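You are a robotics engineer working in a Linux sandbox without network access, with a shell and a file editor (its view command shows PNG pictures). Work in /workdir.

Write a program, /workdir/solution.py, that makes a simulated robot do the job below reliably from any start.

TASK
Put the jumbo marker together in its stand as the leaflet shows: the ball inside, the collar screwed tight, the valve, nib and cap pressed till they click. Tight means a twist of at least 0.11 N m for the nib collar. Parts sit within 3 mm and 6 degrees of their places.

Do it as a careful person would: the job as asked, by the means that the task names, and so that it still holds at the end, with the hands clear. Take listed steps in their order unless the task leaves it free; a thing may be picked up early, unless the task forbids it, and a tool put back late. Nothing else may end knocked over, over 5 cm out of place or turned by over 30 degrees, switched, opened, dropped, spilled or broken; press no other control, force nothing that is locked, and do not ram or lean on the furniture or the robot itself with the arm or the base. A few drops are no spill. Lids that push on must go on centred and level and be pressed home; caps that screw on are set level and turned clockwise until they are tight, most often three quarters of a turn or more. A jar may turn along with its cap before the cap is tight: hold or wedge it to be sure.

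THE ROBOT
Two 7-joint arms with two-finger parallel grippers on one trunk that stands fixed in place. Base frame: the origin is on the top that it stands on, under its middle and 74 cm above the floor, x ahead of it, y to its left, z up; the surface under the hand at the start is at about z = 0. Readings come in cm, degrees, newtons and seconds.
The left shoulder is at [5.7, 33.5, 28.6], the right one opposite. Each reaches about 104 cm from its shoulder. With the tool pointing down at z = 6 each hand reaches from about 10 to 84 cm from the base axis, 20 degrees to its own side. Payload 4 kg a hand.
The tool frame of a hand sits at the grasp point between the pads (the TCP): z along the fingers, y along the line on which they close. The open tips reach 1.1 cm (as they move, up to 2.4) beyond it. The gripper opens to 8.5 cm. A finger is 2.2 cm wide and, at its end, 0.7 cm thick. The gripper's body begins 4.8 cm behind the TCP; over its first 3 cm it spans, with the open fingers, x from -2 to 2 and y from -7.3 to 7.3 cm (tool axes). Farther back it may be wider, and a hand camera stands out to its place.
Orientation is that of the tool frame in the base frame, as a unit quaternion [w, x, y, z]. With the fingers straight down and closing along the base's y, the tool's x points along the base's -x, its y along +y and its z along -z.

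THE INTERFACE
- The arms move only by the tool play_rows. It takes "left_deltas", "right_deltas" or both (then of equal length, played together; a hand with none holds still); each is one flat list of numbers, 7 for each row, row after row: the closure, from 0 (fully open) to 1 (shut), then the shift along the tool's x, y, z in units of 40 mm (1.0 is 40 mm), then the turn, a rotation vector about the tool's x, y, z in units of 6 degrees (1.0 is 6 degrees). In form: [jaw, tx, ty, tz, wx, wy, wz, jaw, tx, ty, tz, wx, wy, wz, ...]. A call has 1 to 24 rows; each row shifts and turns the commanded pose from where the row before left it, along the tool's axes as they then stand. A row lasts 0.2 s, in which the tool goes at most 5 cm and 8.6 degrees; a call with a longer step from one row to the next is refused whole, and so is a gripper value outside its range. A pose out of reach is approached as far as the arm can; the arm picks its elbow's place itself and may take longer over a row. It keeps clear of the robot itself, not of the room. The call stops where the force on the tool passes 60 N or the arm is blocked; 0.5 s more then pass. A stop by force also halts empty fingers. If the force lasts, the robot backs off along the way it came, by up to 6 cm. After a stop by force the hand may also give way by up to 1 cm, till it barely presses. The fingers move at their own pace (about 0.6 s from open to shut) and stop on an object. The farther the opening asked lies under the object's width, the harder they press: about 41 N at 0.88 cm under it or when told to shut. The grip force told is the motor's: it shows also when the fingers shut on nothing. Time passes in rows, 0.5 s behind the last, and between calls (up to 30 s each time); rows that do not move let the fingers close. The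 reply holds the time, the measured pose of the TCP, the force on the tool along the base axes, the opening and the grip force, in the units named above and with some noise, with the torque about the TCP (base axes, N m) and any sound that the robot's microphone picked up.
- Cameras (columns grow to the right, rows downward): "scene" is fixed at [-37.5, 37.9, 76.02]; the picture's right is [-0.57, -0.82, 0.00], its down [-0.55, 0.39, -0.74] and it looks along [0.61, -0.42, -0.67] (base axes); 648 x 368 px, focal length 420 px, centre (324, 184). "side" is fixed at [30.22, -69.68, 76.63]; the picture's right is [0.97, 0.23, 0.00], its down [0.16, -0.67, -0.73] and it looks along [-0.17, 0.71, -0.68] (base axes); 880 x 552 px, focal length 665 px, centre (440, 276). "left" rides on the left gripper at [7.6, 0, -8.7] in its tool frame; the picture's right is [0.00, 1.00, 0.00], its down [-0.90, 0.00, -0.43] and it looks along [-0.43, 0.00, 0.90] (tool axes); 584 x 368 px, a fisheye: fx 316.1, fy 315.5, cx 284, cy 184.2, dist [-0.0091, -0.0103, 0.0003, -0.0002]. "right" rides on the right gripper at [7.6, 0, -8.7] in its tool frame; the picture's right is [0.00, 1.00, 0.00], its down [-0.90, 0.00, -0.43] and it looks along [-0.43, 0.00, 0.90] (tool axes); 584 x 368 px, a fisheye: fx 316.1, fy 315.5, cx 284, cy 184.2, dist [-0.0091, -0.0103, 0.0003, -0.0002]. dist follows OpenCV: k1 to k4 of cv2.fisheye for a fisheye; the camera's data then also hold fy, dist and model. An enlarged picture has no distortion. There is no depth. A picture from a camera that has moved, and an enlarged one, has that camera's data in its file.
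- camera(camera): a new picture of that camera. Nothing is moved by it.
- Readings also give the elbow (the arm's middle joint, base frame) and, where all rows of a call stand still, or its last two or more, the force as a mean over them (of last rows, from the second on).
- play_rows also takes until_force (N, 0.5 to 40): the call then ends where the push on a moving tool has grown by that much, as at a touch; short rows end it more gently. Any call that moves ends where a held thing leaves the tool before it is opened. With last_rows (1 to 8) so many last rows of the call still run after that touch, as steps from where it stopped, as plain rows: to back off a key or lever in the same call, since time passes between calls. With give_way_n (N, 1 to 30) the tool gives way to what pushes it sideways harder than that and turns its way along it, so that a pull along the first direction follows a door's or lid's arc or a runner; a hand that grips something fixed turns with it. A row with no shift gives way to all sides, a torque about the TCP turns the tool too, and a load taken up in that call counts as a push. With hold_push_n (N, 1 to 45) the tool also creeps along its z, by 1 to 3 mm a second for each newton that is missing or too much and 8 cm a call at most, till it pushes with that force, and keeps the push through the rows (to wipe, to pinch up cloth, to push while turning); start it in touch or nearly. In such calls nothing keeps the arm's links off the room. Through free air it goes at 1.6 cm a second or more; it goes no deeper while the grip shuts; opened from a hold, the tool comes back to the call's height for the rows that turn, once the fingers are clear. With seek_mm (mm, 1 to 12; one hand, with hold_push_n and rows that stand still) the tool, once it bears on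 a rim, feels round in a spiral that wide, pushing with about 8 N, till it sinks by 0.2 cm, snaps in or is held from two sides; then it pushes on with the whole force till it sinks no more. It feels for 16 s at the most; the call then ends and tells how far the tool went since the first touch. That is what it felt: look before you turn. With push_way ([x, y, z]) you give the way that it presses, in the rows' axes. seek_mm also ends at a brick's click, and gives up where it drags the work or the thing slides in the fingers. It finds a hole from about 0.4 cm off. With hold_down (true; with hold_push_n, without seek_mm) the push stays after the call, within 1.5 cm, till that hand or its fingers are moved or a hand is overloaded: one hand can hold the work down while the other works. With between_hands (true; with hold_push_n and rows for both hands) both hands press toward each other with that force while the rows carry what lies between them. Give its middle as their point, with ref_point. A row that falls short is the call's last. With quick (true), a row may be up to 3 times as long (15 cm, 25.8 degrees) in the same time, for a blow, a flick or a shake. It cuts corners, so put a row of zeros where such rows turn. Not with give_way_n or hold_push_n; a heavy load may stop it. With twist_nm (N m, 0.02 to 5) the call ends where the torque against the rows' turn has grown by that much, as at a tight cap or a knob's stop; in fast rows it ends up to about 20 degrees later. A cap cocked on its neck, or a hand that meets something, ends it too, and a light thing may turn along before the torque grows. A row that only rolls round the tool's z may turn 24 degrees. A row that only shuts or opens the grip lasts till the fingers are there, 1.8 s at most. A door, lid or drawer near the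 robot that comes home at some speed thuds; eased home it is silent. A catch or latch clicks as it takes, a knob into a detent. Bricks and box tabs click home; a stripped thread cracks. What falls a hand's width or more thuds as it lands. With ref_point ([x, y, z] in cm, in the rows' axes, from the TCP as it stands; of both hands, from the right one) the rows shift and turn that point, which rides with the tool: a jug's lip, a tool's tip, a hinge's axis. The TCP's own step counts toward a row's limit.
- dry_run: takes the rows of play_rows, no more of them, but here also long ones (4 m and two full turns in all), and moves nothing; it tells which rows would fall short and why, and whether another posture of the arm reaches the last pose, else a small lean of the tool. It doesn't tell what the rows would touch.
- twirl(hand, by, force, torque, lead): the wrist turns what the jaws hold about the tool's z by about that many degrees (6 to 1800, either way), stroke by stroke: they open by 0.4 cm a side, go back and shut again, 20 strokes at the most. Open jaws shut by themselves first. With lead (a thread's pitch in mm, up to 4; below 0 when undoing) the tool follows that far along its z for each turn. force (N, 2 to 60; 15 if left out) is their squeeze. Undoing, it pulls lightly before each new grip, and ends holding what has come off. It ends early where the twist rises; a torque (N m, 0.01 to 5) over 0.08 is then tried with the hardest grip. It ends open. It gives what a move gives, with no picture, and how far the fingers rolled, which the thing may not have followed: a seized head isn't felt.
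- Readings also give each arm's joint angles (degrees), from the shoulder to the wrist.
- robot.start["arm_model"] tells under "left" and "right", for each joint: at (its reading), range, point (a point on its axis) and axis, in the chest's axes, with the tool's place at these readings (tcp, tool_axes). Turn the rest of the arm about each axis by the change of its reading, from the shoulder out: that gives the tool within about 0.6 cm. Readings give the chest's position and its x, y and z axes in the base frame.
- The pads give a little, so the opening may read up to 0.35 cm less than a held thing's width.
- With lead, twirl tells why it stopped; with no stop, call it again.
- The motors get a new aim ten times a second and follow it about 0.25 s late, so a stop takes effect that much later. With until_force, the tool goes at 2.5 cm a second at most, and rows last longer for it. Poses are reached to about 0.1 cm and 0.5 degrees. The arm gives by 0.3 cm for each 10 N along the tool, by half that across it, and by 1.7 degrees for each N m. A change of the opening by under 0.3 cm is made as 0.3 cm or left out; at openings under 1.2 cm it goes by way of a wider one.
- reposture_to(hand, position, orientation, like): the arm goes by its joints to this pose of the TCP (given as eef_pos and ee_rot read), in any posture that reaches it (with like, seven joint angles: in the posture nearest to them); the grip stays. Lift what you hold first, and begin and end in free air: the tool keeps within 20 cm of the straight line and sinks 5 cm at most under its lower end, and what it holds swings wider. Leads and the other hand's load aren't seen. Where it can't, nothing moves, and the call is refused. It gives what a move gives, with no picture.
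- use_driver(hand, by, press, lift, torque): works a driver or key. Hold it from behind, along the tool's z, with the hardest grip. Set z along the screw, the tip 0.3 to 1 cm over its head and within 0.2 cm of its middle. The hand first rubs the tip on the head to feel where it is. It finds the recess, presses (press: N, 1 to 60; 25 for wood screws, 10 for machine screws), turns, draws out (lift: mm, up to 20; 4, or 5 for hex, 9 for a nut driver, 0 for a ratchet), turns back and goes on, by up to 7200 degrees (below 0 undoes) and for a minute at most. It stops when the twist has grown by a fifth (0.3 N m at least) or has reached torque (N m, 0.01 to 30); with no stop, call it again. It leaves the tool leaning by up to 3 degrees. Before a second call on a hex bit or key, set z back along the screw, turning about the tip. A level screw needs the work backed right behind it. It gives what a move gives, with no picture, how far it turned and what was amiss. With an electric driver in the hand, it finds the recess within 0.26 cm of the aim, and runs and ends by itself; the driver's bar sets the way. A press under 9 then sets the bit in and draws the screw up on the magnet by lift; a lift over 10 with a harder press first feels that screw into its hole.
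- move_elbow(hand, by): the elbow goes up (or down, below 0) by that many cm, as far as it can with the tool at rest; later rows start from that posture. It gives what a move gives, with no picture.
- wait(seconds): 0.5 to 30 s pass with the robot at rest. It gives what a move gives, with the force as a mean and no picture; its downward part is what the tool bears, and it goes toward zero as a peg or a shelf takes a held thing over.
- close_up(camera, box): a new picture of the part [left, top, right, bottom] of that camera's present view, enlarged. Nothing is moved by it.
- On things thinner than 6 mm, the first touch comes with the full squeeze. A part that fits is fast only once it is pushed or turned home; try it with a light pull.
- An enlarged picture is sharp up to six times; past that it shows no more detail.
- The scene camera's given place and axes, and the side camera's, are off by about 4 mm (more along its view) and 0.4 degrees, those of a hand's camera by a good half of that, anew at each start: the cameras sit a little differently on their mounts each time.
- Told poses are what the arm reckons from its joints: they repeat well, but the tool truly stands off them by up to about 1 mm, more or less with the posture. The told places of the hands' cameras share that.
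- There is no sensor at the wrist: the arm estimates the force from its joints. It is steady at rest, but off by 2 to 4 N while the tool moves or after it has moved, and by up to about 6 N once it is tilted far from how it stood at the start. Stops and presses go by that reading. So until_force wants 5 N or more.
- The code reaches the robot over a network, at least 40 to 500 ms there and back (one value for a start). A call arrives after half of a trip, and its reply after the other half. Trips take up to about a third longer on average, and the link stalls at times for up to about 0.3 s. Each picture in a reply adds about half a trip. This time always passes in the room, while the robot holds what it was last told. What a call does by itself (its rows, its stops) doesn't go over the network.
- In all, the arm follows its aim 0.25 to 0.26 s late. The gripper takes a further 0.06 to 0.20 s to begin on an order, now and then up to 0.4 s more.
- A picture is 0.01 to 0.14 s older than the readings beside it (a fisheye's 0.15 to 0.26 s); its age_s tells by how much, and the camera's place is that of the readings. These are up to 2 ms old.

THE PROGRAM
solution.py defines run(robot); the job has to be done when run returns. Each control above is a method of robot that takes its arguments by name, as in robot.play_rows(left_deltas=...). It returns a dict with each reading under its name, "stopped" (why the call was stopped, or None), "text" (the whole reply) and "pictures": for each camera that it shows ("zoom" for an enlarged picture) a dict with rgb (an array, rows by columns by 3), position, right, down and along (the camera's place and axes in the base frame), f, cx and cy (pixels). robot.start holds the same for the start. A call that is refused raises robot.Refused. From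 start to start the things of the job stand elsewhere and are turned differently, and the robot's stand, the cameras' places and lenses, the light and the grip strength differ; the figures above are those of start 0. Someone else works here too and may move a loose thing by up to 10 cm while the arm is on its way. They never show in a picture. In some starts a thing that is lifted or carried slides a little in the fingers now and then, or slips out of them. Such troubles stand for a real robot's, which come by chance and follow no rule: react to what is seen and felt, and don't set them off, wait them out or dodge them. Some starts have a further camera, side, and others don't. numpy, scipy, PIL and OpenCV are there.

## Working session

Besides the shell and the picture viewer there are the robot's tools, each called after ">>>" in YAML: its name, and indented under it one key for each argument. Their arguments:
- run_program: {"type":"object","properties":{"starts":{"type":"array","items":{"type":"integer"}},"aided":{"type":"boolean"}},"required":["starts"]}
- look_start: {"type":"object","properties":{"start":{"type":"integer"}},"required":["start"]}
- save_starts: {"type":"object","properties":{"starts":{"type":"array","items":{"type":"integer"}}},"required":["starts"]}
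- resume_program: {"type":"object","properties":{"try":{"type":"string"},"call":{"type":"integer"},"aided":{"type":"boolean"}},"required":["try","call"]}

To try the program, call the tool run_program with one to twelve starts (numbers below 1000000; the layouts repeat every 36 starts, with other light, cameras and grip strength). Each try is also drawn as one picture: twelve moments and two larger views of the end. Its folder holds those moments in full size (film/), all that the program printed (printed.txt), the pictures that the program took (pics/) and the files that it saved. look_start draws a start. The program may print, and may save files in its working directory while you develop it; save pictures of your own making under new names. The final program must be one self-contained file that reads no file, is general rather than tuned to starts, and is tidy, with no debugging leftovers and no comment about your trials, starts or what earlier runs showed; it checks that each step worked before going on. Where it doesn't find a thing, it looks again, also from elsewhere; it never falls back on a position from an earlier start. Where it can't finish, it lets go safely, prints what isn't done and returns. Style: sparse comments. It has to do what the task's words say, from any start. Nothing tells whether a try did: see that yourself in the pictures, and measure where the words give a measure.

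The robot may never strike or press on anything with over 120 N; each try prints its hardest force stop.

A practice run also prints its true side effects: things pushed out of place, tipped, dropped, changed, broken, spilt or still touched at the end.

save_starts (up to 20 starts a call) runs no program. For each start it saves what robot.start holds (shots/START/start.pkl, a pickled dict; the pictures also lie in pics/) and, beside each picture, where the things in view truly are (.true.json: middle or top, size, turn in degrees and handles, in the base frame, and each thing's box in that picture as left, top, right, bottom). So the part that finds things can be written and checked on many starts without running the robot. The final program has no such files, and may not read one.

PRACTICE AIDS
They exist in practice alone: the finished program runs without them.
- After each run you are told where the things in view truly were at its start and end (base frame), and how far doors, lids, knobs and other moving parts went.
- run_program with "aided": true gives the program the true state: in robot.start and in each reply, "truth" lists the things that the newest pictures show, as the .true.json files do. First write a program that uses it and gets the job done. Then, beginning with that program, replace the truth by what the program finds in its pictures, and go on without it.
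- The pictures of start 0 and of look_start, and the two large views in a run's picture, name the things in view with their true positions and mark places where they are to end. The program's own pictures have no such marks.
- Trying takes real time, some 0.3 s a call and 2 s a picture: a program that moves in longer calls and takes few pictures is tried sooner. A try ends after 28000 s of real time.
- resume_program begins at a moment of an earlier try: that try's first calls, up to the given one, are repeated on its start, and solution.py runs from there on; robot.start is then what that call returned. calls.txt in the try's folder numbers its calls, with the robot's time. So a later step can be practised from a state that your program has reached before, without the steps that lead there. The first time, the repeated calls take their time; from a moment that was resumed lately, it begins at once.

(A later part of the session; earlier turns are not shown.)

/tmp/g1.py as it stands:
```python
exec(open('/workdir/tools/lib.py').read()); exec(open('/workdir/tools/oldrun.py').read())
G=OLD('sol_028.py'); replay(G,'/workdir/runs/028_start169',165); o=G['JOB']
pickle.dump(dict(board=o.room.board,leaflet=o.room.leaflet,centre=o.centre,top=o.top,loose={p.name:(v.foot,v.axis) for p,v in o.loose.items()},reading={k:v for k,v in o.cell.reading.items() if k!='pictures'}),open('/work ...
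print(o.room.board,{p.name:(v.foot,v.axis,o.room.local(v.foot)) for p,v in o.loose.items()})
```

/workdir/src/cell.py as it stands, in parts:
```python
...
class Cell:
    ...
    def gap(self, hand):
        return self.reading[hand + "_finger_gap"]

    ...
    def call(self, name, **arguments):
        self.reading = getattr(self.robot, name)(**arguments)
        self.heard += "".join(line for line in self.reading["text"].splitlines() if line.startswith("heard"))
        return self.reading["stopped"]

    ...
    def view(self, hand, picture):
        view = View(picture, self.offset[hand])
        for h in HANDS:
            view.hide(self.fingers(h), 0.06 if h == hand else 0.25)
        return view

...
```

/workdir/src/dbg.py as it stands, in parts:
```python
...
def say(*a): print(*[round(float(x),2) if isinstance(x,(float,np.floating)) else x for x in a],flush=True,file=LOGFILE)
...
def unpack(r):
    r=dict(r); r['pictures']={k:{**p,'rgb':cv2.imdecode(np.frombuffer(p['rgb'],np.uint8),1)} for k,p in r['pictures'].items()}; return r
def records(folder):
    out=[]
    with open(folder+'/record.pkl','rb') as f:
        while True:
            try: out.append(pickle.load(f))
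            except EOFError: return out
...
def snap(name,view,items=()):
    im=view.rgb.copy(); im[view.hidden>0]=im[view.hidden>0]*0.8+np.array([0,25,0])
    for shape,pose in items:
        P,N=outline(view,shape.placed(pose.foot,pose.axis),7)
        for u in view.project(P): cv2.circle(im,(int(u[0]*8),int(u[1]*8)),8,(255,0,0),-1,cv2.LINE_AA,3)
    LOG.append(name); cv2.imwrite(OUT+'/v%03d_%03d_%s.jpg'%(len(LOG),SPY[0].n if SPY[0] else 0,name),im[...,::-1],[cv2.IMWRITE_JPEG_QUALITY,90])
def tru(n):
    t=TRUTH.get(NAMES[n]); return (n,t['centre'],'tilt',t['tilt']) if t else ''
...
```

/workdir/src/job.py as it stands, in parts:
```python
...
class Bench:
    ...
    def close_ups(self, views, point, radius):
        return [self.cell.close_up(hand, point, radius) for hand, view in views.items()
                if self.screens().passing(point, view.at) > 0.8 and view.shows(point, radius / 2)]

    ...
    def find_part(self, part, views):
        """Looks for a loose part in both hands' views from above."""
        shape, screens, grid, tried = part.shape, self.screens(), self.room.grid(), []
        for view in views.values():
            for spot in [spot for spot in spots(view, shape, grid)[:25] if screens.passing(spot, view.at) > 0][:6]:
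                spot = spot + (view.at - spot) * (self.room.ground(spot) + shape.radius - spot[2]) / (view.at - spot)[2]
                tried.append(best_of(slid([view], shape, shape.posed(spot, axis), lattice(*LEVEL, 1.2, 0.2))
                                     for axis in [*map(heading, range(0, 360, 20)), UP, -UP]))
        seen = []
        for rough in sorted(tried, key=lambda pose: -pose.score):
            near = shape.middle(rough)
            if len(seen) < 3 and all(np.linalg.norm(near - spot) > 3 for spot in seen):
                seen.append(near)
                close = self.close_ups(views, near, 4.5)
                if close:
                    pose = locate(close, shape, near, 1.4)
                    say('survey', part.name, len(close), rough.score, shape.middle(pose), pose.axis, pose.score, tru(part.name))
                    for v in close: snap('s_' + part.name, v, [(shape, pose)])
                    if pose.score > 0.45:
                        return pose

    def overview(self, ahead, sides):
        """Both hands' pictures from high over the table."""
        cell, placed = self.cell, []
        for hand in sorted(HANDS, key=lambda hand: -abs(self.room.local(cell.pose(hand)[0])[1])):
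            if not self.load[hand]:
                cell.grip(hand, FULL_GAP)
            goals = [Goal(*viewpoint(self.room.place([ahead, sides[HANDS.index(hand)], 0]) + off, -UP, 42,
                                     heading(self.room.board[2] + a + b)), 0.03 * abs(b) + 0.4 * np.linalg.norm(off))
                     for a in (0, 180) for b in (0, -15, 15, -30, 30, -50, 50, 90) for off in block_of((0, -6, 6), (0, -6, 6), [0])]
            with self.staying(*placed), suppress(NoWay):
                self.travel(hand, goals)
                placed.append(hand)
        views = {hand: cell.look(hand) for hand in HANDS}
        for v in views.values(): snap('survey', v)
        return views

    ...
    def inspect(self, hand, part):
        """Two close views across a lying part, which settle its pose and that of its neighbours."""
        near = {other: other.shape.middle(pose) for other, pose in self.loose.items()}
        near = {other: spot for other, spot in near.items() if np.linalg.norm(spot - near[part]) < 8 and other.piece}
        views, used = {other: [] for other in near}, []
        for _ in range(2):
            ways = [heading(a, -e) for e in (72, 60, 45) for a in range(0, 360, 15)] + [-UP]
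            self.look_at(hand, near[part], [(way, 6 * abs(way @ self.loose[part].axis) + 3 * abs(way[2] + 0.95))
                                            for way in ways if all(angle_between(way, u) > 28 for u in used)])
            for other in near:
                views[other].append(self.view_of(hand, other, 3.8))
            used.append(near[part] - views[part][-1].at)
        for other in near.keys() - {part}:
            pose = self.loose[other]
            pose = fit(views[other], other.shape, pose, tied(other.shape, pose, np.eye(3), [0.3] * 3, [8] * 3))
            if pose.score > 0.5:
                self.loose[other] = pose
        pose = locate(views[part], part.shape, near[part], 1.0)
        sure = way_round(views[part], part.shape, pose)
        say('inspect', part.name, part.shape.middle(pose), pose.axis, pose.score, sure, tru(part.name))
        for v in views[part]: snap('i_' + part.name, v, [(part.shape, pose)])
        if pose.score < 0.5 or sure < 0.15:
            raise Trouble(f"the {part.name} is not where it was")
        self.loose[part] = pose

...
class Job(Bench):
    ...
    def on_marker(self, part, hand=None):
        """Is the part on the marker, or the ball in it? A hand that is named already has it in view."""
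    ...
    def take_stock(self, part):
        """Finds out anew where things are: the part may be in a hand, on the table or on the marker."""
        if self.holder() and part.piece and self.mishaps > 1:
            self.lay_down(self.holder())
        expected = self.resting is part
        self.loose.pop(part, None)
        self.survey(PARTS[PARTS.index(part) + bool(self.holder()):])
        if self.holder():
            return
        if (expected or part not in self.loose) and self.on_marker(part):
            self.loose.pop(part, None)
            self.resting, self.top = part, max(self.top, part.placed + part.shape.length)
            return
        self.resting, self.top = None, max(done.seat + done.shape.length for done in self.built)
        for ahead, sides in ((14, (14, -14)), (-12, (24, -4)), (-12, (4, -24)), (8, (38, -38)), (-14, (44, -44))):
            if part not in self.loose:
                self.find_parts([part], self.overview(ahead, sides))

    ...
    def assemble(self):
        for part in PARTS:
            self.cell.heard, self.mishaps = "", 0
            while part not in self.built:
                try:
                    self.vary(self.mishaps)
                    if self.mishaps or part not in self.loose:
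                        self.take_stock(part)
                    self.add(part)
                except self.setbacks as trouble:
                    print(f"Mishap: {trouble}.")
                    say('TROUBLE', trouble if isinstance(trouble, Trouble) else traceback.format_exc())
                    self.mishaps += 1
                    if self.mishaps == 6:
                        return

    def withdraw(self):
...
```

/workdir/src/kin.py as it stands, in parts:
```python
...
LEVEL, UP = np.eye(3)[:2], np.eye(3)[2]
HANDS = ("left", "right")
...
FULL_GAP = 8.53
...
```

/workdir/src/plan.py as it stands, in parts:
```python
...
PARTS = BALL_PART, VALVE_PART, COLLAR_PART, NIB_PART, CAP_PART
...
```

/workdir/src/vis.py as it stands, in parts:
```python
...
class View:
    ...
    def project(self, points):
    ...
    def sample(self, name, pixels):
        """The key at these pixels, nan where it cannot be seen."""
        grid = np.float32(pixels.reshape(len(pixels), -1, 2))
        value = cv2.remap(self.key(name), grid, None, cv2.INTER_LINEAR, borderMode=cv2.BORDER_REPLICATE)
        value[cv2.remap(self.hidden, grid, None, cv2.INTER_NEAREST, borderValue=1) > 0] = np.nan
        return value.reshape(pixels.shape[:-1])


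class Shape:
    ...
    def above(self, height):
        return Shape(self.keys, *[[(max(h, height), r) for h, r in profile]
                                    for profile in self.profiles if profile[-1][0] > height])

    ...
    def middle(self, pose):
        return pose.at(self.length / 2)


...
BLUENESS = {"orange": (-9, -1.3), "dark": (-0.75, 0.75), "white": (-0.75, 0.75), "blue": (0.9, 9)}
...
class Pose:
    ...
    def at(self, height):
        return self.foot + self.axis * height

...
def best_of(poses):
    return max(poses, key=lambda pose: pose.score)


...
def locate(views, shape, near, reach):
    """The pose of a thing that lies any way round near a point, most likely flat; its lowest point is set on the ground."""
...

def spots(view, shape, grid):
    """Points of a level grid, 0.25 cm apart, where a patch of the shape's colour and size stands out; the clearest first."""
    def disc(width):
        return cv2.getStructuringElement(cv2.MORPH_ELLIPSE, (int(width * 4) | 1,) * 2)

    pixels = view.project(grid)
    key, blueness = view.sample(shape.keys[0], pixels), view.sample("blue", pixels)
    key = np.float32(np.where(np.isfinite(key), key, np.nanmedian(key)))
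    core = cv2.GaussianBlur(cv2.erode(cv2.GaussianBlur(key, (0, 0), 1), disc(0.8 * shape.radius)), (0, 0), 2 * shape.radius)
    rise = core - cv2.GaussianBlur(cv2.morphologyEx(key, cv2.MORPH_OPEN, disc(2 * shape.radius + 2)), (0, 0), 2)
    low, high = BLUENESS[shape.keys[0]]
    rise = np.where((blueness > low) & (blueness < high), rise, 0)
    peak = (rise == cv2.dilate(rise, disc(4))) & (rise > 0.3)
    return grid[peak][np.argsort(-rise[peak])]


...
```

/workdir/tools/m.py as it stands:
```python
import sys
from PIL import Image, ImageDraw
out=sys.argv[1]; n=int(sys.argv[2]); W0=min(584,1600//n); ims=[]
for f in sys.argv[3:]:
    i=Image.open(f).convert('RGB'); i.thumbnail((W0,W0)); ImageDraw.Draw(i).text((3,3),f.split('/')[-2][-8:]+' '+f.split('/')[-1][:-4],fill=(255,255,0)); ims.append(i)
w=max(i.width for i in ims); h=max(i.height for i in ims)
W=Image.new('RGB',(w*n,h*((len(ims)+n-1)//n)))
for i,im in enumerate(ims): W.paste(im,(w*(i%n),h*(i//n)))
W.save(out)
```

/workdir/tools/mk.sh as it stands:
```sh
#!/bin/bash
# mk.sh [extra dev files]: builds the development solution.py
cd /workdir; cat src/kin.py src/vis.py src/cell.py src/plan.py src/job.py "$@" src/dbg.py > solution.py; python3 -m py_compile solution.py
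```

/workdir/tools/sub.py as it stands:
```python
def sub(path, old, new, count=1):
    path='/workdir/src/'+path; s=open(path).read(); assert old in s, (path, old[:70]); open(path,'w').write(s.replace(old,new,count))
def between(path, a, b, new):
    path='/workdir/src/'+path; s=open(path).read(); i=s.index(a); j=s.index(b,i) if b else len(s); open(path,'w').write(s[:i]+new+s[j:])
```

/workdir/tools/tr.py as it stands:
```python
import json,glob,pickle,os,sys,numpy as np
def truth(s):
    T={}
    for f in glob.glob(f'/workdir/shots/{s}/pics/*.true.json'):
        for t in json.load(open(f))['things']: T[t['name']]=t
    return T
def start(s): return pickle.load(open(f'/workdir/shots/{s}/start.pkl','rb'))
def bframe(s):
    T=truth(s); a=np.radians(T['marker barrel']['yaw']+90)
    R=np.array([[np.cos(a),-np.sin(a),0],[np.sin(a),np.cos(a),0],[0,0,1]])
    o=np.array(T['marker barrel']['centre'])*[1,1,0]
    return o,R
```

View /tmp/a.png

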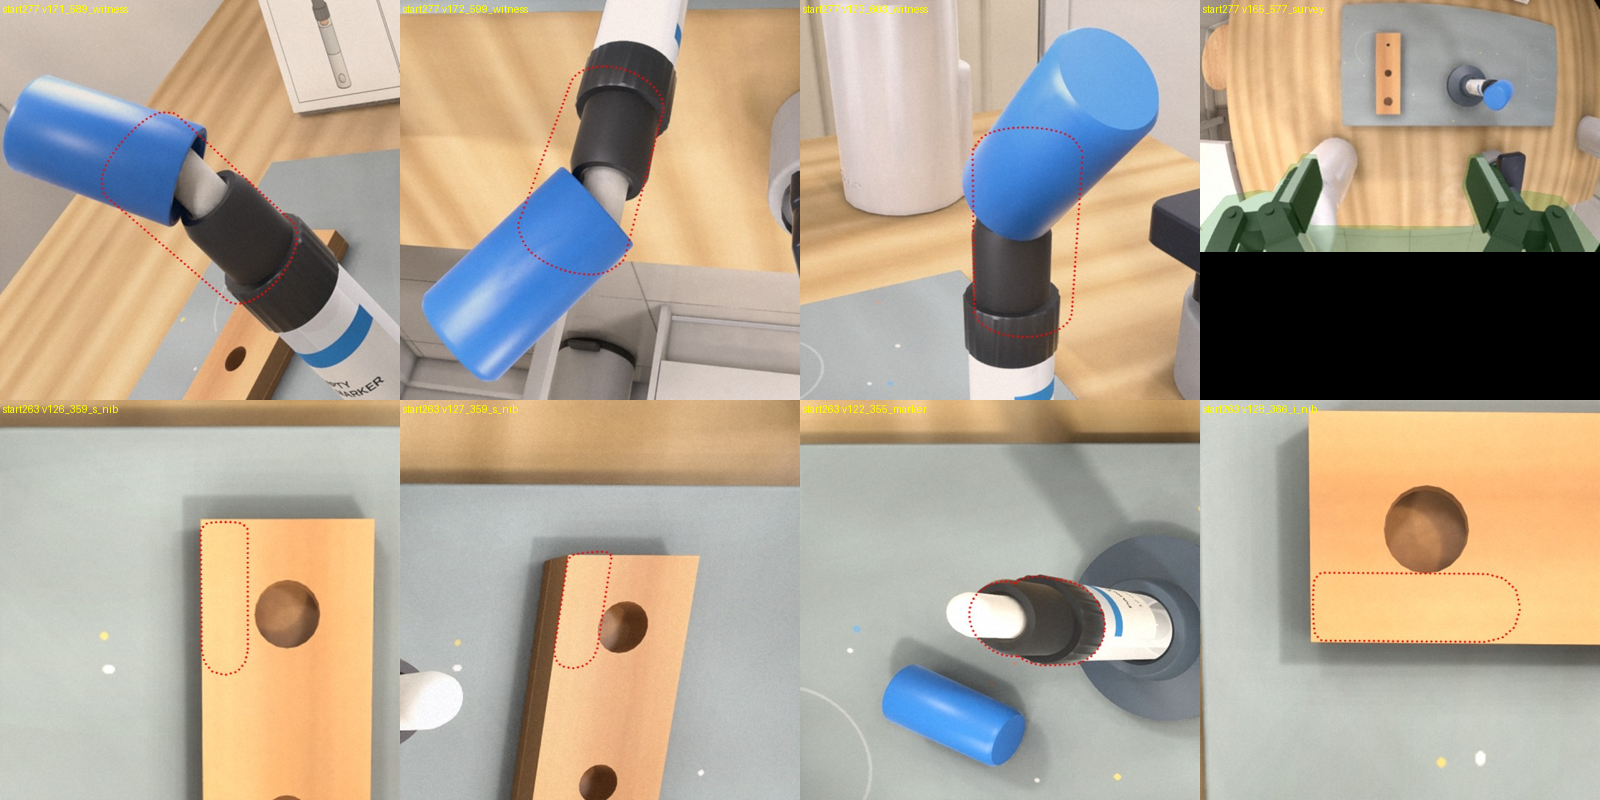

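```bash
cd /workdir && grep -v -E '^  #|^travel|^  route|^  crown|^room|^marker|^survey (cap|nib)|REFUSED' runs/032_start272/log.txt | cut -c1-200 | sed -n '/LET GO collar/,/lowered collar/p'; for s in 276 263; do echo == $s; grep -v -E '^  #|^travel|^  route|^  crown|^room|^marker|^survey|REFUSED' runs/032_start$s/log.txt | cut -c1-200 | grep -B4 -E 'TROUBLE.*(slipped|missed)' ; done
```

```text
LET GO collar [ 18.94 -10.13  20.07]
TROUBLE the collar slipped out of the fingers
survey collar 2 0.37 [ 10.83 -29.55   0.08] [-0.67  0.74 -0.07] 0.16 ('collar', [36.8, -3.8, 1.3], 'tilt', 99)
witness [-0.36  0.24  0.61] 0.51 0.14
witness [-0.45  0.48  0.08] 0.48 0.1
witness [-0.05 -0.2   1.01] 1.61 0.14
survey collar 2 0.81 [36.62 -3.73  1.33] [ 0.28  0.95 -0.11] 0.74 ('collar', [36.8, -3.8, 1.3], 'tilt', 99)
inspect collar [37.19 -4.02  0.2 ] [ 0.26  0.96 -0.13] 0.41 0.25 ('collar', [36.8, -3.8, 1.3], 'tilt', 99)
TROUBLE the collar is not where it was
survey collar 2 0.37 [16.6   9.84  1.87] [ 0.97 -0.01 -0.26] 0.12 ('collar', [36.8, -3.8, 1.3], 'tilt', 99)
witness [-0.5   0.23  0.76] 0.65 0.06
witness [-0.51  0.5   0.76] 1.02 0.1
witness [-0.09  0.29 -0.9 ] 1.1 0.16
survey collar 2 0.84 [36.63 -3.72  1.33] [ 0.28  0.95 -0.11] 0.73 ('collar', [36.8, -3.8, 1.3], 'tilt', 99)
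inspect collar [37.03 -3.94  0.18] [ 0.26  0.96 -0.07] 0.38 0.43 ('collar', [36.8, -3.8, 1.3], 'tilt', 99)
TROUBLE the collar is not where it was
survey collar 1 0.69 [13.21 54.12  1.31] [-0.96  0.23 -0.15] 0.18 ('collar', [36.8, -3.8, 1.3], 'tilt', 99)
survey collar 2 0.37 [19.68  9.45  1.48] [-0.94  0.21 -0.27] 0.11 ('collar', [36.8, -3.8, 1.3], 'tilt', 99)
witness [-0.12  0.07  0.8 ] 0.21 0.15
witness [-0.03 -0.18  0.54] 0.21 0.08
witness [-0.01 -0.38  1.14] 1.05 0.14
survey collar 2 0.82 [36.82 -3.8   1.33] [ 0.27  0.95 -0.12] 0.83 ('collar', [36.8, -3.8, 1.3], 'tilt', 99)
inspect collar [37.13 -4.16 -0.06] [ 0.26  0.95 -0.15] 0.52 0.28 ('collar', [36.8, -3.8, 1.3], 'tilt', 99)
options collar [('left', []), ('right', [])]
options collar [('left', []), ('right', [])]
options collar [('left', []), ('right', [])]
options collar [('left', []), ('right', [])]
TROUBLE the collar cannot be reached
survey collar 2 0.36 [16.9   9.75  2.3 ] [ 1.   -0.01  0.05] 0.12 ('collar', [36.8, -3.8, 1.3], 'tilt', 99)
survey collar 2 0.34 [ 25.58 -13.15   0.02] [ 0.5   0.07 -0.87] 0.16 ('collar', [36.8, -3.8, 1.3], 'tilt', 99)
witness [-0.59  0.33  1.29] 0.76 0.14
witness [-0.19  0.04 -0.46] 3.16 0.15
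witness [-0.36  0.55  0.68] 1.72 0.23
survey collar 2 0.76 [36.82 -3.77  1.33] [ 0.27  0.95 -0.12] 0.8 ('collar', [36.8, -3.8, 1.3], 'tilt', 99)
inspect collar [36.82 -3.78  1.33] [ 0.27  0.95 -0.16] 0.79 0.7 ('collar', [36.8, -3.8, 1.3], 'tilt', 99)
options collar [('left', []), ('right', [])]
options collar [('left', [2.7, 2.8]), ('right', [2.6, 2.6])]
grip collar right [36.65 -3.49  3.04] axis in tool [-0.17  0.98 -0.  ] z [-0.04 -0.15 -0.99] way [0. 0. 1.] 5.7 2.63
glance [-0.03  0.    0.  ] 0.34 0.93
inspect collar [31.36 -2.5   2.66] [ 0.63  0.73 -0.25] 0.19 0.11 ('collar', [32.5, -3.5, 2.5], 'tilt', 99)
TROUBLE the collar is not where it was
survey collar 2 0.83 [32.57 -3.51  2.52] [ 0.56  0.82 -0.15] 0.86 ('collar', [32.5, -3.5, 2.5], 'tilt', 99)
inspect collar [32.58 -3.48  2.54] [ 0.56  0.81 -0.17] 0.81 0.8 ('collar', [32.5, -3.5, 2.5], 'tilt', 99)
options collar [('left', [2.7, 2.8]), ('right', [2.8, 2.8])]
grip collar left [33.29 -2.45  3.94] axis in tool [-1.  0. -0.] z [-0.09 -0.14 -0.99] way [0. 0. 1.] 3.56 0.94
glance [-0.02 -0.03  0.  ] 0.12 0.83
sight [-0.01  0.12 -0.05] 0.28 0.97 centre [18.43 -1.93  0.  ] ('barrel', [18.4, -2.1, 7.4], 'tilt', 0) ('collar', [18.4, -2.0, 17.9], 'tilt', 0)
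lined up [-0.03 -0.01 -0.05] 0.32 0.61
lowered collar 12.74 12.7 ('collar', [18.4, -2.0, 14.7], 'tilt', 0)
== 276
inspect collar [12.96 17.69  1.33] [ 0.67 -0.72 -0.16] 0.92 0.94 ('collar', [13.0, 17.6, 1.3], 'tilt', 99)
options collar [('left', [5.4, 5.8]), ('right', [6.3, 6.4])]
grip collar left [14.2  16.06  2.97] axis in tool [-0.94 -0.   -0.34] z [-0.26  0.42 -0.87] way [0. 0. 1.] 2.66 2.78
glance [ 0.01 -0.08 -0.  ] 0.47 0.98
TROUBLE the collar slipped out of the fingers
--
options nib [('left', [6.1, 6.2]), ('right', [3.0, 3.2])]
grip nib right [25.4  21.74  3.75] axis in tool [-0. -1.  0.] z [ 0. -0. -1.] way [0. 0. 1.] 5.1 1.43
glance [-0.19 -0.1   0.  ] 0.08 0.94
LET GO nib [33.26  0.17  8.28]
TROUBLE the nib slipped out of the fingers
inspect nib [33.31 -1.37  1.8 ] [ 1.   -0.01  0.  ] 0.96 0.88 ('nib', [33.3, -1.4, 1.8], 'tilt', 90)
options nib [('left', [3.0, 4.0]), ('right', [4.5, 5.3])]
grip nib left [34.28 -1.37  3.74] axis in tool [1. 0. 0.] z [ 0. -0. -1.] way [0. 0. 1.] 2.59 1.24
glance [ 0.01 -0.03  0.  ] 0.14 0.92
TROUBLE the fingers missed the nib
--
options cap [('left', [2.6, 2.6]), ('right', [4.8, 5.0])]
grip cap left [ 20.4  -16.64   3.97] axis in tool [ 0.98 -0.   -0.17] z [ 0.16 -0.07 -0.99] way [0. 0. 1.] 4.2 0.48
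glance [ 0.04 -0.05  0.  ] 0.06 0.91
LET GO cap [23.17  0.81 24.89]
TROUBLE the cap slipped out of the fingers
inspect cap [16.54 -9.87  2.6 ] [ 0.15 -0.99  0.  ] 0.98 0.78 ('cap', [16.5, -9.9, 2.6], 'tilt', 90)
options cap [('left', [1.9, 1.9]), ('right', [4.2, 4.2])]
grip cap left [ 16.58 -10.11   3.98] axis in tool [-1.  0.  0.] z [ 0. -0. -1.] way [0. 0. 1.] 4.2 0.75
glance [ 0.01 -0.1   0.  ] 0.01 0.98
TROUBLE the cap slipped out of the fingers
== 263
options valve [('left', [4.1, 5.2]), ('right', [4.2, 4.2])]
grip valve left [33.11  8.74  4.17] axis in tool [-0.98 -0.   -0.17] z [ 0.   -0.06 -1.  ] way [0. 0. 1.] 2.59 2.79
glance [-0.   -0.02  0.  ] 0.06 0.97
LET GO valve [29.8   9.65 12.86]
TROUBLE the valve slipped out of the fingers
inspect valve [31.8   6.52  2.15] [ 0.7  -0.71  0.12] 0.97 0.99 ('valve', [31.8, 6.5, 2.2], 'tilt', 83)
options valve [('left', [4.3, 4.4]), ('right', [4.2, 4.3])]
grip valve right [33.02  5.28  3.97] axis in tool [ 1. -0.  0.] z [ 0.09 -0.09 -0.99] way [0. 0. 1.] 2.59 2.06
glance [0.02 0.02 0.  ] 0.24 0.97
TROUBLE the valve slipped out of the fingers
--
options nib [('left', []), ('right', [8.4, 9.5])]
grip nib right [13.41 21.38  3.75] axis in tool [-1. -0.  0.] z [-0. -0. -1.] way [0. 0. 1.] 1.69 3.06
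glance [0. 0. 0.] 0.27 0.97
LET GO nib [22.35  3.4  20.94]
TROUBLE the nib slipped out of the fingers
```

```bash
cd /workdir && grep -B12 -E 'TROUBLE.*missed' runs/032_start276/log.txt | cut -c1-250; grep -B8 -m1 -E 'TROUBLE.*collar slipped' runs/032_start276/log.txt | cut -c1-250;  grep -B8 -E 'TROUBLE.*cap slipped' runs/032_start276/log.txt | tail -9| cut -c1-250; grep -B8 -E 'TROUBLE.*valve slipped' runs/032_start263/log.txt | tail -9| cut -c1-250; cat src/dbg.py
```

```text
  #240 play l t 503.1 [19.82, 17.79, 31.76] F [0.2, 1.3, -1.3] gap 2.65 0.0  
  route right 2 0
travel right [ 36.07 -43.95  36.  ] [-0. -0. -1.] [-19.   1.   1.  96.  -0.  83. 110.] -7.36
  route left 1 0
travel left [34.28 -1.37  8.24] [ 0. -0. -1.] [ 50.  35.  -0. 105.   0.  40. -50.] 3.82
grip nib left [34.28 -1.37  3.74] axis in tool [1. 0. 0.] z [ 0. -0. -1.] way [0. 0. 1.] 2.59 1.24
glance [ 0.01 -0.03  0.  ] 0.14 0.92
  #246 play l t 512.4 [34.23, -1.35, 6.7] F [-1.1, 2.6, -0.2] gap 2.65 0.2  
  #247 play l t 516.9 [34.29, -1.4, 3.76] F [0.2, 1.0, -0.6] gap 2.65 0.1 {'until_force': 8} 
  #248 play l t 518.1 [34.29, -1.4, 3.76] F [0.4, 1.0, -0.6] gap 0.0 21.1  
  #249 play l t 519.2 [34.29, -1.4, 3.75] F [0.2, 0.9, -0.7] gap 2.6 0.1  
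  #250 play l t 521.2 [34.27, -1.42, 8.26] F [-1.0, 3.2, -4.6] gap 2.6 0.1  
TROUBLE the fingers missed the nib
  route left 1 0
travel left [14.2  16.06  7.47] [-0.26  0.42 -0.87] [ 17.  63. -74. 125.  45.  74. 104.] 6.19
grip collar left [14.2  16.06  2.97] axis in tool [-0.94 -0.   -0.34] z [-0.26  0.42 -0.87] way [0. 0. 1.] 2.66 2.78
glance [ 0.01 -0.08 -0.  ] 0.47 0.98
  #98 play l t 148.7 [14.25, 16.04, 5.98] F [-2.3, 1.5, -0.3] gap 2.65 0.0  
  #99 play l t 153.3 [14.15, 15.98, 2.96] F [-0.6, 2.8, 1.8] gap 2.65 0.2 {'until_force': 8} 
  #100 play l t 154.4 [14.14, 15.99, 2.96] F [-0.7, 2.7, 2.1] gap 2.16 27.6  
  #101 play l t 156.1 [14.14, 16.0, 7.19] F [-1.0, 3.0, -3.1] gap 0.0 21.2  ['stopped in row 7 (left hand): the held thing left the tool; the commanded pose is now the measured one']
TROUBLE the collar slipped out of the fingers
grip cap left [ 16.58 -10.11   3.98] axis in tool [-1.  0.  0.] z [ 0. -0. -1.] way [0. 0. 1.] 4.2 0.75
glance [ 0.01 -0.1   0.  ] 0.01 0.98
  #359 play l t 742.2 [16.52, -10.17, 6.93] F [-1.8, 2.4, -1.0] gap 4.2 0.1  
  #360 play l t 746.8 [16.62, -10.22, 3.96] F [-2.5, 0.3, 0.0] gap 4.2 0.0 {'until_force': 8} 
  #361 play l t 748.4 [16.61, -10.22, 3.96] F [-2.4, 0.4, 0.0] gap 2.76 29.1  
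  #362 play l t 750.4 [16.57, -10.24, 8.46] F [-0.3, 1.7, -3.0] gap 2.76 29.2  
  route left 4 0
  #364 repo l t 755.5 [11.95, -10.22, 11.97] F [-0.5, 1.8, 0.6] gap 0.0 21.9  ['stopped (left hand): the held thing left the tool; the commanded pose is now the measured one']
TROUBLE the cap slipped out of the fingers
grip valve right [33.02  5.28  3.97] axis in tool [ 1. -0.  0.] z [ 0.09 -0.09 -0.99] way [0. 0. 1.] 2.59 2.06
glance [0.02 0.02 0.  ] 0.24 0.97
  #110 play r t 219.2 [32.99, 5.27, 6.92] F [0.1, -0.5, -1.4] gap 2.64 0.0  
  #111 play r t 224.1 [33.02, 5.31, 3.94] F [-0.3, -0.1, -1.2] gap 2.64 0.2 {'until_force': 8} 
  #112 play r t 225.5 [33.02, 5.3, 3.93] F [-0.3, -0.2, -1.3] gap 1.15 32.8  
  #113 play r t 227.8 [33.02, 5.24, 8.46] F [-0.5, 0.1, -1.3] gap 1.15 32.5  
  route right 4 0
  #114 repo r t 231.3 [37.86, 6.92, 13.75] F [-0.7, 0.4, -2.5] gap 0.0 23.5  ['stopped (right hand): the held thing left the tool; the commanded pose is now the measured one']
TROUBLE the valve slipped out of the fingers


# ================= dev only
import pickle, time, os, traceback
np.set_printoptions(precision=2,suppress=True,linewidth=170)
TRUTH={}; LOG=[]; OUT=globals().get('OUT','.'); RESUME=globals().get('RESUME'); SPY=[None]
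NAMES={'valve':'pump valve','collar':'nib collar','nib':'felt nib','cap':'jumbo cap','ball':'mixing ball','barrel':'marker barrel'}
LOGFILE=open('log.txt','w') if OUT=='.' else None
def say(*a): print(*[round(float(x),2) if isinstance(x,(float,np.floating)) else x for x in a],flush=True,file=LOGFILE)
def pack(r):
    r=dict(r); r['pictures']={k:{**p,'rgb':cv2.imencode('.png',p['rgb'])[1].tobytes()} for k,p in (r.get('pictures') or {}).items()}; return r
def unpack(r):
    r=dict(r); r['pictures']={k:{**p,'rgb':cv2.imdecode(np.frombuffer(p['rgb'],np.uint8),1)} for k,p in r['pictures'].items()}; return r
def records(folder):
    out=[]
    with open(folder+'/record.pkl','rb') as f:
        while True:
            try: out.append(pickle.load(f))
            except EOFError: return out
class Spy:
    def __init__(s,robot,tape=None,save=True):
        s.r=robot; s.Refused=robot.Refused; s.n=0; s.tape=list(tape or []); s.f=open('record.pkl','wb') if save else None; s.t0=time.time(); SPY[0]=s
        s.start=unpack(s.tape.pop(0)[2]) if tape else robot.start; s.keep('start',{},s.start)
    def keep(s,name,k,r):
        if s.f: pickle.dump((name,k,r if isinstance(r,str) else pack(r)),s.f); s.f.flush()
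        if not isinstance(r,str):
            for t in r.get('truth',[]) or []: TRUTH[t['name']]=t
    def __getattr__(s,name):
        def f(**k):
            s.n+=1
            try:
                if s.tape:
                    n0,k0,r=s.tape.pop(0)
                    if n0!=name or k0.get('hand')!=k.get('hand') or k0.get('camera')!=k.get('camera'): raise SystemExit('tape differs at %d: %s for %s'%(s.n,name,n0))
                    if isinstance(r,str): raise s.Refused(r)
                    r=unpack(r); k=k0
                else: r=getattr(s.r,name)(**k)
            except s.Refused as e:
                s.keep(name,k,str(e)); say('#%d'%s.n,name,'REFUSED',e); raise
            s.keep(name,k,r)
            if 'time_s' in r and name not in('camera',):
                h=k.get('hand') or ('left' if 'left_deltas' in k else 'right')
                ex=[l for l in r['text'].split('\n') if not l.startswith(('left_','right_','time_s','chest','left joints','right joints','truth'))]
                if name!='reposture_to' or ex:
                    say('  #%d'%s.n,name[:4],h[0],'t',r['time_s'],r[h+'_eef_pos'],'F',r[h+'_contact_force'],'gap',r[h+'_finger_gap'],r[h+'_grip_force'],{a:b for a,b in k.items() if 'deltas' not in a and name!='reposture_to'} or '',[e[:150] for e in ex] or '')
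            return r
        return f
def snap(name,view,items=()):
    im=view.rgb.copy(); im[view.hidden>0]=im[view.hidden>0]*0.8+np.array([0,25,0])
    for shape,pose in items:
        P,N=outline(view,shape.placed(pose.foot,pose.axis),7)
        for u in view.project(P): cv2.circle(im,(int(u[0]*8),int(u[1]*8)),8,(255,0,0),-1,cv2.LINE_AA,3)
    LOG.append(name); cv2.imwrite(OUT+'/v%03d_%03d_%s.jpg'%(len(LOG),SPY[0].n if SPY[0] else 0,name),im[...,::-1],[cv2.IMWRITE_JPEG_QUALITY,90])
def tru(n):
    t=TRUTH.get(NAMES[n]); return (n,t['centre'],'tilt',t['tilt']) if t else ''
plain_run=run
def run(robot):
    spy=Spy(robot,records(RESUME[0])[:RESUME[1]+1] if RESUME else None)
    try: plain_run(spy)
    finally: say('calls',spy.n,'real',round(time.time()-spy.t0),'cpu',round(time.process_time()))
```

```bash
cd /workdir && python3 tools/m.py /tmp/a.png 5 $(ls runs/032_start272/*i_collar.jpg | sed -n '3,12p')
```

```text
(no output)
```

View /tmp/a.png

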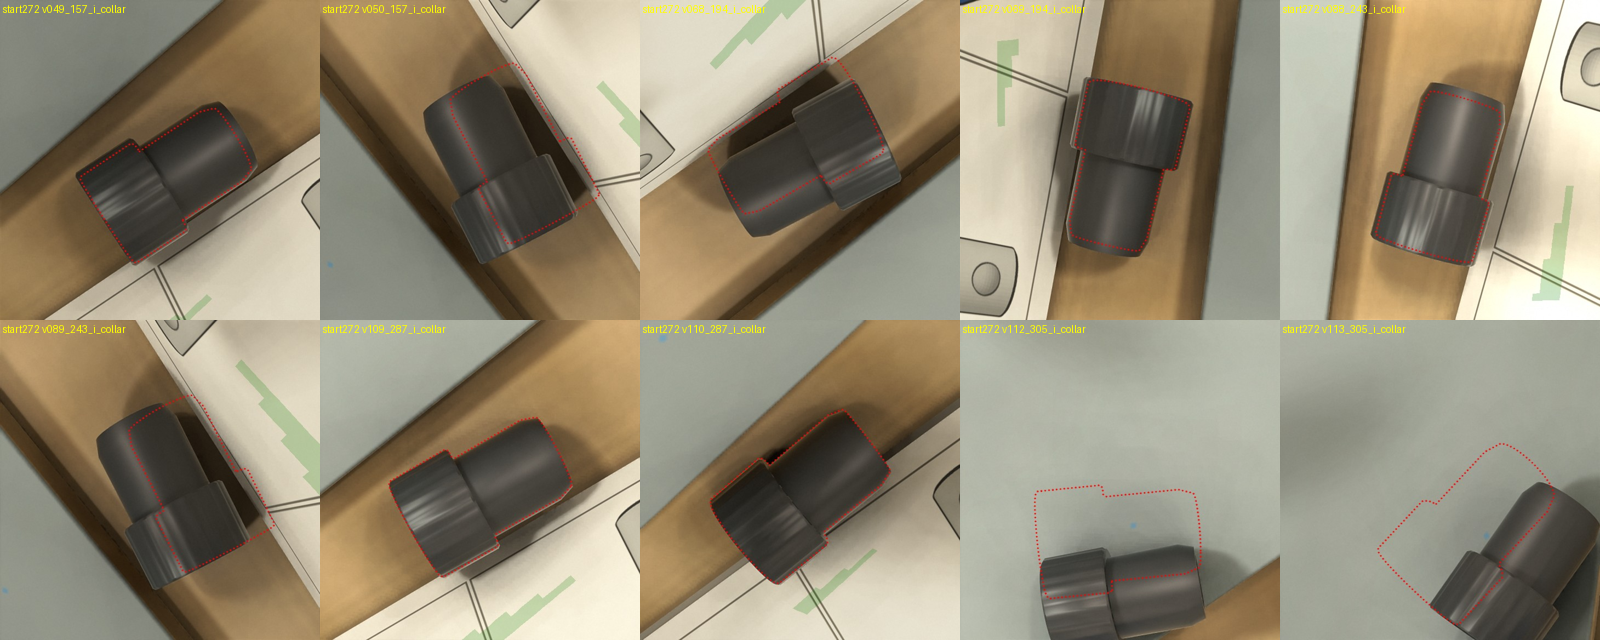

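```bash
cd /workdir && grep -A25 -E 'TROUBLE.*missed' runs/032_start276/log.txt | grep -E 'survey nib|inspect' | cut -c1-200; cat tools/sub.py tools/oldrun.py; sed -n 1,60p tools/lib.py
```

```text
survey nib 2 0.87 [ 29.89 -13.31   1.8 ] [ 1.   -0.04  0.  ] 0.92 ('nib', [29.9, -13.4, 1.8], 'tilt', 90)
inspect nib [ 29.96 -13.4    1.8 ] [ 1.   -0.05  0.  ] 0.96 0.87 ('nib', [29.9, -13.4, 1.8], 'tilt', 90)
def sub(path, old, new, count=1):
    path='/workdir/src/'+path; s=open(path).read(); assert old in s, (path, old[:70]); open(path,'w').write(s.replace(old,new,count))
def between(path, a, b, new):
    path='/workdir/src/'+path; s=open(path).read(); i=s.index(a); j=s.index(b,i) if b else len(s); open(path,'w').write(s[:i]+new+s[j:])
# exec after lib.py: OLD(file) gives the globals of an earlier build, replay(G,run) runs it on a tape
import io,contextlib
def OLD(f):
    G={'OUT':'/tmp/rp','__name__':'old'}; exec(compile(open('/workdir/old/'+f).read(),f,'exec'),G); G['snap']=lambda *a:None; G['say']=lambda *a:None; G['print']=lambda *a,**k:None; return G
def replay(G,folder,calls=9999):
    spy=G['Spy'](Fake(),G['records'](folder)[:calls+1],False); G['JOB']=job=G['Job'](spy)
    try: job.assemble()
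    except SystemExit as e: print(e)
def carried(run,calls):
    """A Job of this build in the state that the recorded run's own build had after so many calls."""
    folder=glob.glob('/workdir/runs/%s*'%run)[0]; G=OLD('../runs/%s/solution.py'%os.path.basename(folder)); replay(G,folder,calls); old=G['JOB']
    job=Job(Spy(Fake(),records(folder)[:1],False)); job.room.__dict__.update(old.room.__dict__); job.centre,job.top=old.centre,old.top
    job.built=[BY[p.name] for p in old.built]; job.loose={BY[p.name]:Pose(q.foot,q.axis) for p,q in old.loose.items()}
    job.load={h:l and (BY[l[0].name],Pose(l[1].foot,l[1].axis)) for h,l in old.load.items()}
    for k in ('reading','aim','closure'): setattr(job.cell,k,getattr(old.cell,k))
    job.cell.robot=Kinematic(job.cell.reading); return job
import sys,glob,os; sys.path.insert(0,'/workdir/tools')
OUT='/tmp/rp'; os.makedirs(OUT,exist_ok=True)
exec(compile(open('/workdir/solution.py').read(),'/workdir/solution.py','exec'))
from tr import truth,start,bframe
class Fake:
    class Refused(Exception): pass
    def __getattr__(s,n): raise SystemExit('tape ended at '+n)
def draw(view,items,size=380):
    im=view.rgb.copy(); im[view.hidden>0]=im[view.hidden>0]*0.6+np.array([0,80,0])
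    for shape,pose in items:
        P,N=outline(view,shape.placed(pose.foot,pose.axis),5)
        for u in view.project(P): cv2.circle(im,(int(u[0]*8),int(u[1]*8)),7,(255,0,0),-1,cv2.LINE_AA,3)
    return cv2.resize(im,(size,int(size*im.shape[0]/im.shape[1])),interpolation=cv2.INTER_AREA)
def sheet(ims,n,out='/tmp/a.png'):
    w=max(i.shape[1] for i in ims); h=max(i.shape[0] for i in ims); W=np.zeros((h*((len(ims)+n-1)//n),w*n,3),np.uint8)
    for k,i in enumerate(ims): W[h*(k//n):h*(k//n)+i.shape[0],w*(k%n):w*(k%n)+i.shape[1]]=i
    cv2.imwrite(out,W[...,::-1])
def upto(run,calls):
    """The Job as it stood when the tape ended."""
    import io,contextlib
    spy=Spy(Fake(),records(glob.glob('/workdir/runs/%s*'%run)[0])[:calls+1],False)
    with contextlib.redirect_stdout(io.StringIO()):
        job=Job(spy)
        try: job.assemble()
        except SystemExit as e: why=e
    print(why); return job
def staged(run,state):
    """A Job set to a saved state (see /tmp/g1.py)."""
    S=pickle.load(open('/workdir/data/%s.pkl'%state,'rb')); job=Job(Spy(Fake(),records(glob.glob('/workdir/runs/%s*'%run)[0])[:1],False))
    job.room.board,job.room.leaflet,job.room.leaflet_score=S['board'],S['leaflet'],0.6; job.room.origin,job.room.axes=flat(S['board']),spin(UP,S['board'][2])
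    job.centre,job.top,job.cell.reading=S['centre'],S['top'],S['reading']; job.loose={p:Pose(*S['loose'][p.name]) for p in PARTS if p.name in S['loose']}; return job
def glances(kind):
    out=[]
    for f in sorted(glob.glob('/workdir/data/glances_*.pkl')):
        out+=[c for c in pickle.load(open(f,'rb')) if c['kind']==kind]
    return out
def thaw(d):
    v=View.__new__(View); v.__dict__.update(d); v.keys={}
    v.rgb=cv2.imdecode(np.frombuffer(d['rgb'],np.uint8),1); v.hidden=cv2.imdecode(np.frombuffer(d['hidden'],np.uint8),0); return v
BY={p.name:p for p in (*PARTS,BARREL_PART)}
class Kinematic:
    """A robot that only moves its joints, for trying routes from a recorded state."""
    Refused=Fake.Refused
    def __init__(s,reading): s.now=dict(reading)
    def reposture_to(s,hand,position,orientation,like):
        s.now={**s.now,hand+'_eef_pos':position,hand+'_ee_rot':orientation,hand+'_joint angles':like,'stopped':None,'text':''}; return s.now
    def play_rows(s,**k):
        for h in HANDS:
            if h+'_deltas' in k and k[h+'_deltas'][0]<1: s.now={**s.now,h+'_finger_gap':FULL_GAP*(1-k[h+'_deltas'][0])}
        return s.now
```

```bash
cd /workdir && cat > /tmp/e.py <<'EOF'
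exec(open('/workdir/tools/sub.py').read())
between('job.py','        seen = []\n        for rough in sorted(tried','    def overview','''        places = []
        for rough in sorted(tried, key=lambda pose: -pose.score):
            if all(np.linalg.norm(shape.middle(rough) - near) > 3 for near, _ in places):
                places.append((shape.middle(rough), 1.4))
        for near, reach in *places[:3], (self.centre + UP * (self.top + 1), 2.4):
            close = self.close_ups(views, near, 3.1 + reach)
            if close:
                pose = locate(close, shape, near, reach)
                say('survey', part.name, len(close), shape.middle(pose), pose.axis, pose.score, coloured(close, shape, pose), tru(part.name))
                for v in close: snap('s_' + part.name, v, [(shape, pose)])
                if pose.score > 0.45 and (pose.score > 0.7 or coloured(close, shape, pose)):
                    return pose

''')
sub('job.py','"""Looks for a loose part in both hands\' views from above."""','"""Looks for a loose part in both hands\' views from above: on the table, then perched on the marker."""')
sub('job.py','''        pose = locate(views[part], part.shape, near[part], 1.0)
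''','''        pose = locate(views[part], part.shape, near[part], 1.0)
        if pose.score < 0.7:
            pose = best_of([pose] + [locate(views[part], part.shape, near[part], reach) for reach in (0.2, 2.0)])
''')
sub('vis.py','def spots(view','''def coloured(views, shape, pose):
    """Has what stands at this pose the shape's colour?"""
    points, (low, high) = pose.at(np.linspace(0.2, 0.8, 15)[:, None] * shape.length), BLUENESS[shape.keys[0]]
    blueness = np.array([view.sample("blue", view.project(points)) for view in views])
    return ((blueness > low) & (blueness < high)).sum() > np.isfinite(blueness).sum() / 2


def spots(view''')
sub('job.py','''        if (expected or part not in self.loose) and self.on_marker(part):''','''        if (expected or part not in self.loose or self.loose[part].foot[2] > 8) and self.on_marker(part):''')
sub('job.py','if self.mishaps == 6:','if self.mishaps == 8:')
EOF
python3 /tmp/e.py && tools/mk.sh && grep -n 'LET GO' -A6 runs/032_start277/log.txt | tail -8 | cut -c1-160;  grep -n 'LET GO' -A6 runs/032_start263/log.txt | tail -8 | cut -c1-160; sed -n 1,3p runs/032_start277/calls.txt | cut -c1-200; cat src/x_ball.py | head -8
```

```text
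--
320:LET GO cap [20.18  5.96 27.01]
321-  #333 play r t 702.3 [20.18, 5.97, 27.01] F [-2.7, 5.4, -0.5] gap 3.76 0.1  
322-  #334 play r t 703.5 [20.18, 5.97, 27.0] F [-2.7, 5.4, -0.4] gap 3.76 0.0  
323-  #335 play r t 704.7 [20.17, 5.97, 27.0] F [-2.7, 5.3, -0.4] gap 0.0 28.2  
324-TROUBLE the cap slipped out of the fingers
325-  route left 1 0
326-travel left [26.43 19.16 31.77] [-0.23  0.02 -0.97] [ 26.   1.  -1. 105.  -5.  86. 158.] 1.69
--
262:LET GO nib [22.35  3.4  20.94]
263-  #268 play r t 655.2 [22.35, 3.4, 20.93] F [-1.0, 0.4, -1.9] gap 1.99 0.0  
264-  #269 play r t 656.8 [22.35, 3.4, 20.93] F [-1.0, 0.5, -2.0] gap 1.99 0.0  
265-  #270 play r t 658.3 [22.35, 3.4, 20.92] F [-1.0, 0.4, -1.9] gap 0.0 26.5  
266-TROUBLE the nib slipped out of the fingers
267-  route left 1 0
268-travel left [16.77 18.83 31.77] [ 0.23 -0.   -0.97] [ 76. -23.   0. 123.  14.  77. -78.] 0.86
1 4.4 s reposture_to
2 6.5 s reposture_to
3 8.9 s reposture_to


def run(robot):
    job = Job(robot); cell = job.cell
    rng = np.random.default_rng(int(abs(cell.pose('left')[0][0]) * 100))
    job.survey(PARTS)
    hand = job.fetch(BALL_PART)
    p, r = cell.aim[hand]; t = rng.choice([0, 0.15, 0.4, 0.7, 0.85])
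```

```bash
cd /workdir
cat > src/x_resume.py <<'EOF'


# dev only: picks up a recorded run with changed code
FOLDER, DONE = '/workdir/runs/032_start277', 4
def run(robot):
    now = robot.start
    robot.start = unpack(records(FOLDER)[0][2])
    job = Job(robot); cell = job.cell
    cell.call('wait', seconds=0.5)
    for h in HANDS: cell.aim[h], cell.closure[h] = cell.pose(h), float(np.clip(1 - cell.gap(h) / FULL_GAP, 0, 1))
    job.built += PARTS[:DONE]; job.top = max(done.seat + done.shape.length for done in job.built)
    job.assemble(); job.withdraw()
    print([part.name for part in PARTS if part not in job.built])
EOF
tools/mk.sh src/x_resume.py
```

```text
(no output)
```

>>> resume_program:
  try: "032_start277"
  call: 335
  aided: true

```text
start 277: the program ran to its end; ended at 762 s after 36 calls; force stops 0; side effects: none; picture: runs/033_start277/film.png
truly, at the start (base frame, cm): mixing ball middle [27.5, 20.2, 2.9], turned -95.0 degrees; pump valve middle [19.5, 15.6, 2.1], turned 67.0 degrees; nib collar middle [13.2, -3.6, 2.5], turned -78.0 degrees; felt nib middle [11.4, 27.2, 0.6], turned -99.0 degrees; jumbo cap middle [23.1, 13.2, 2.6], turned 74.0 degrees; jumbo marker leaflet middle [49.6, 8.1, 13.3], turned -96.0 degrees; marker barrel middle [19.1, 5.8, 7.4], turned -95.0 degrees; marker parts board middle [23.1, 5.5, 0.6], turned -95.0 degrees; marker stand middle [19.1, 5.8, 3.2], turned -95.0 degrees; parts block middle [22.3, 20.6, 1.8], turned -95.0 degrees
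truly, at the end (base frame, cm): pump valve middle [19.0, 5.7, 12.5], turned -56.0 degrees; nib collar middle [19.0, 5.7, 13.8], turned -146.0 degrees; felt nib middle [19.0, 5.7, 16.1], turned -18.0 degrees; jumbo cap middle [19.0, 5.7, 16.0], turned -43.0 degrees; gift box middle [46.2, -60.2, 36.6], turned -95.0 degrees; daisy mug middle [43.9, -59.4, 3.7], turned -100.0 degrees; parts block middle [22.3, 20.6, 1.8], turned -95.0 degrees
[]
```

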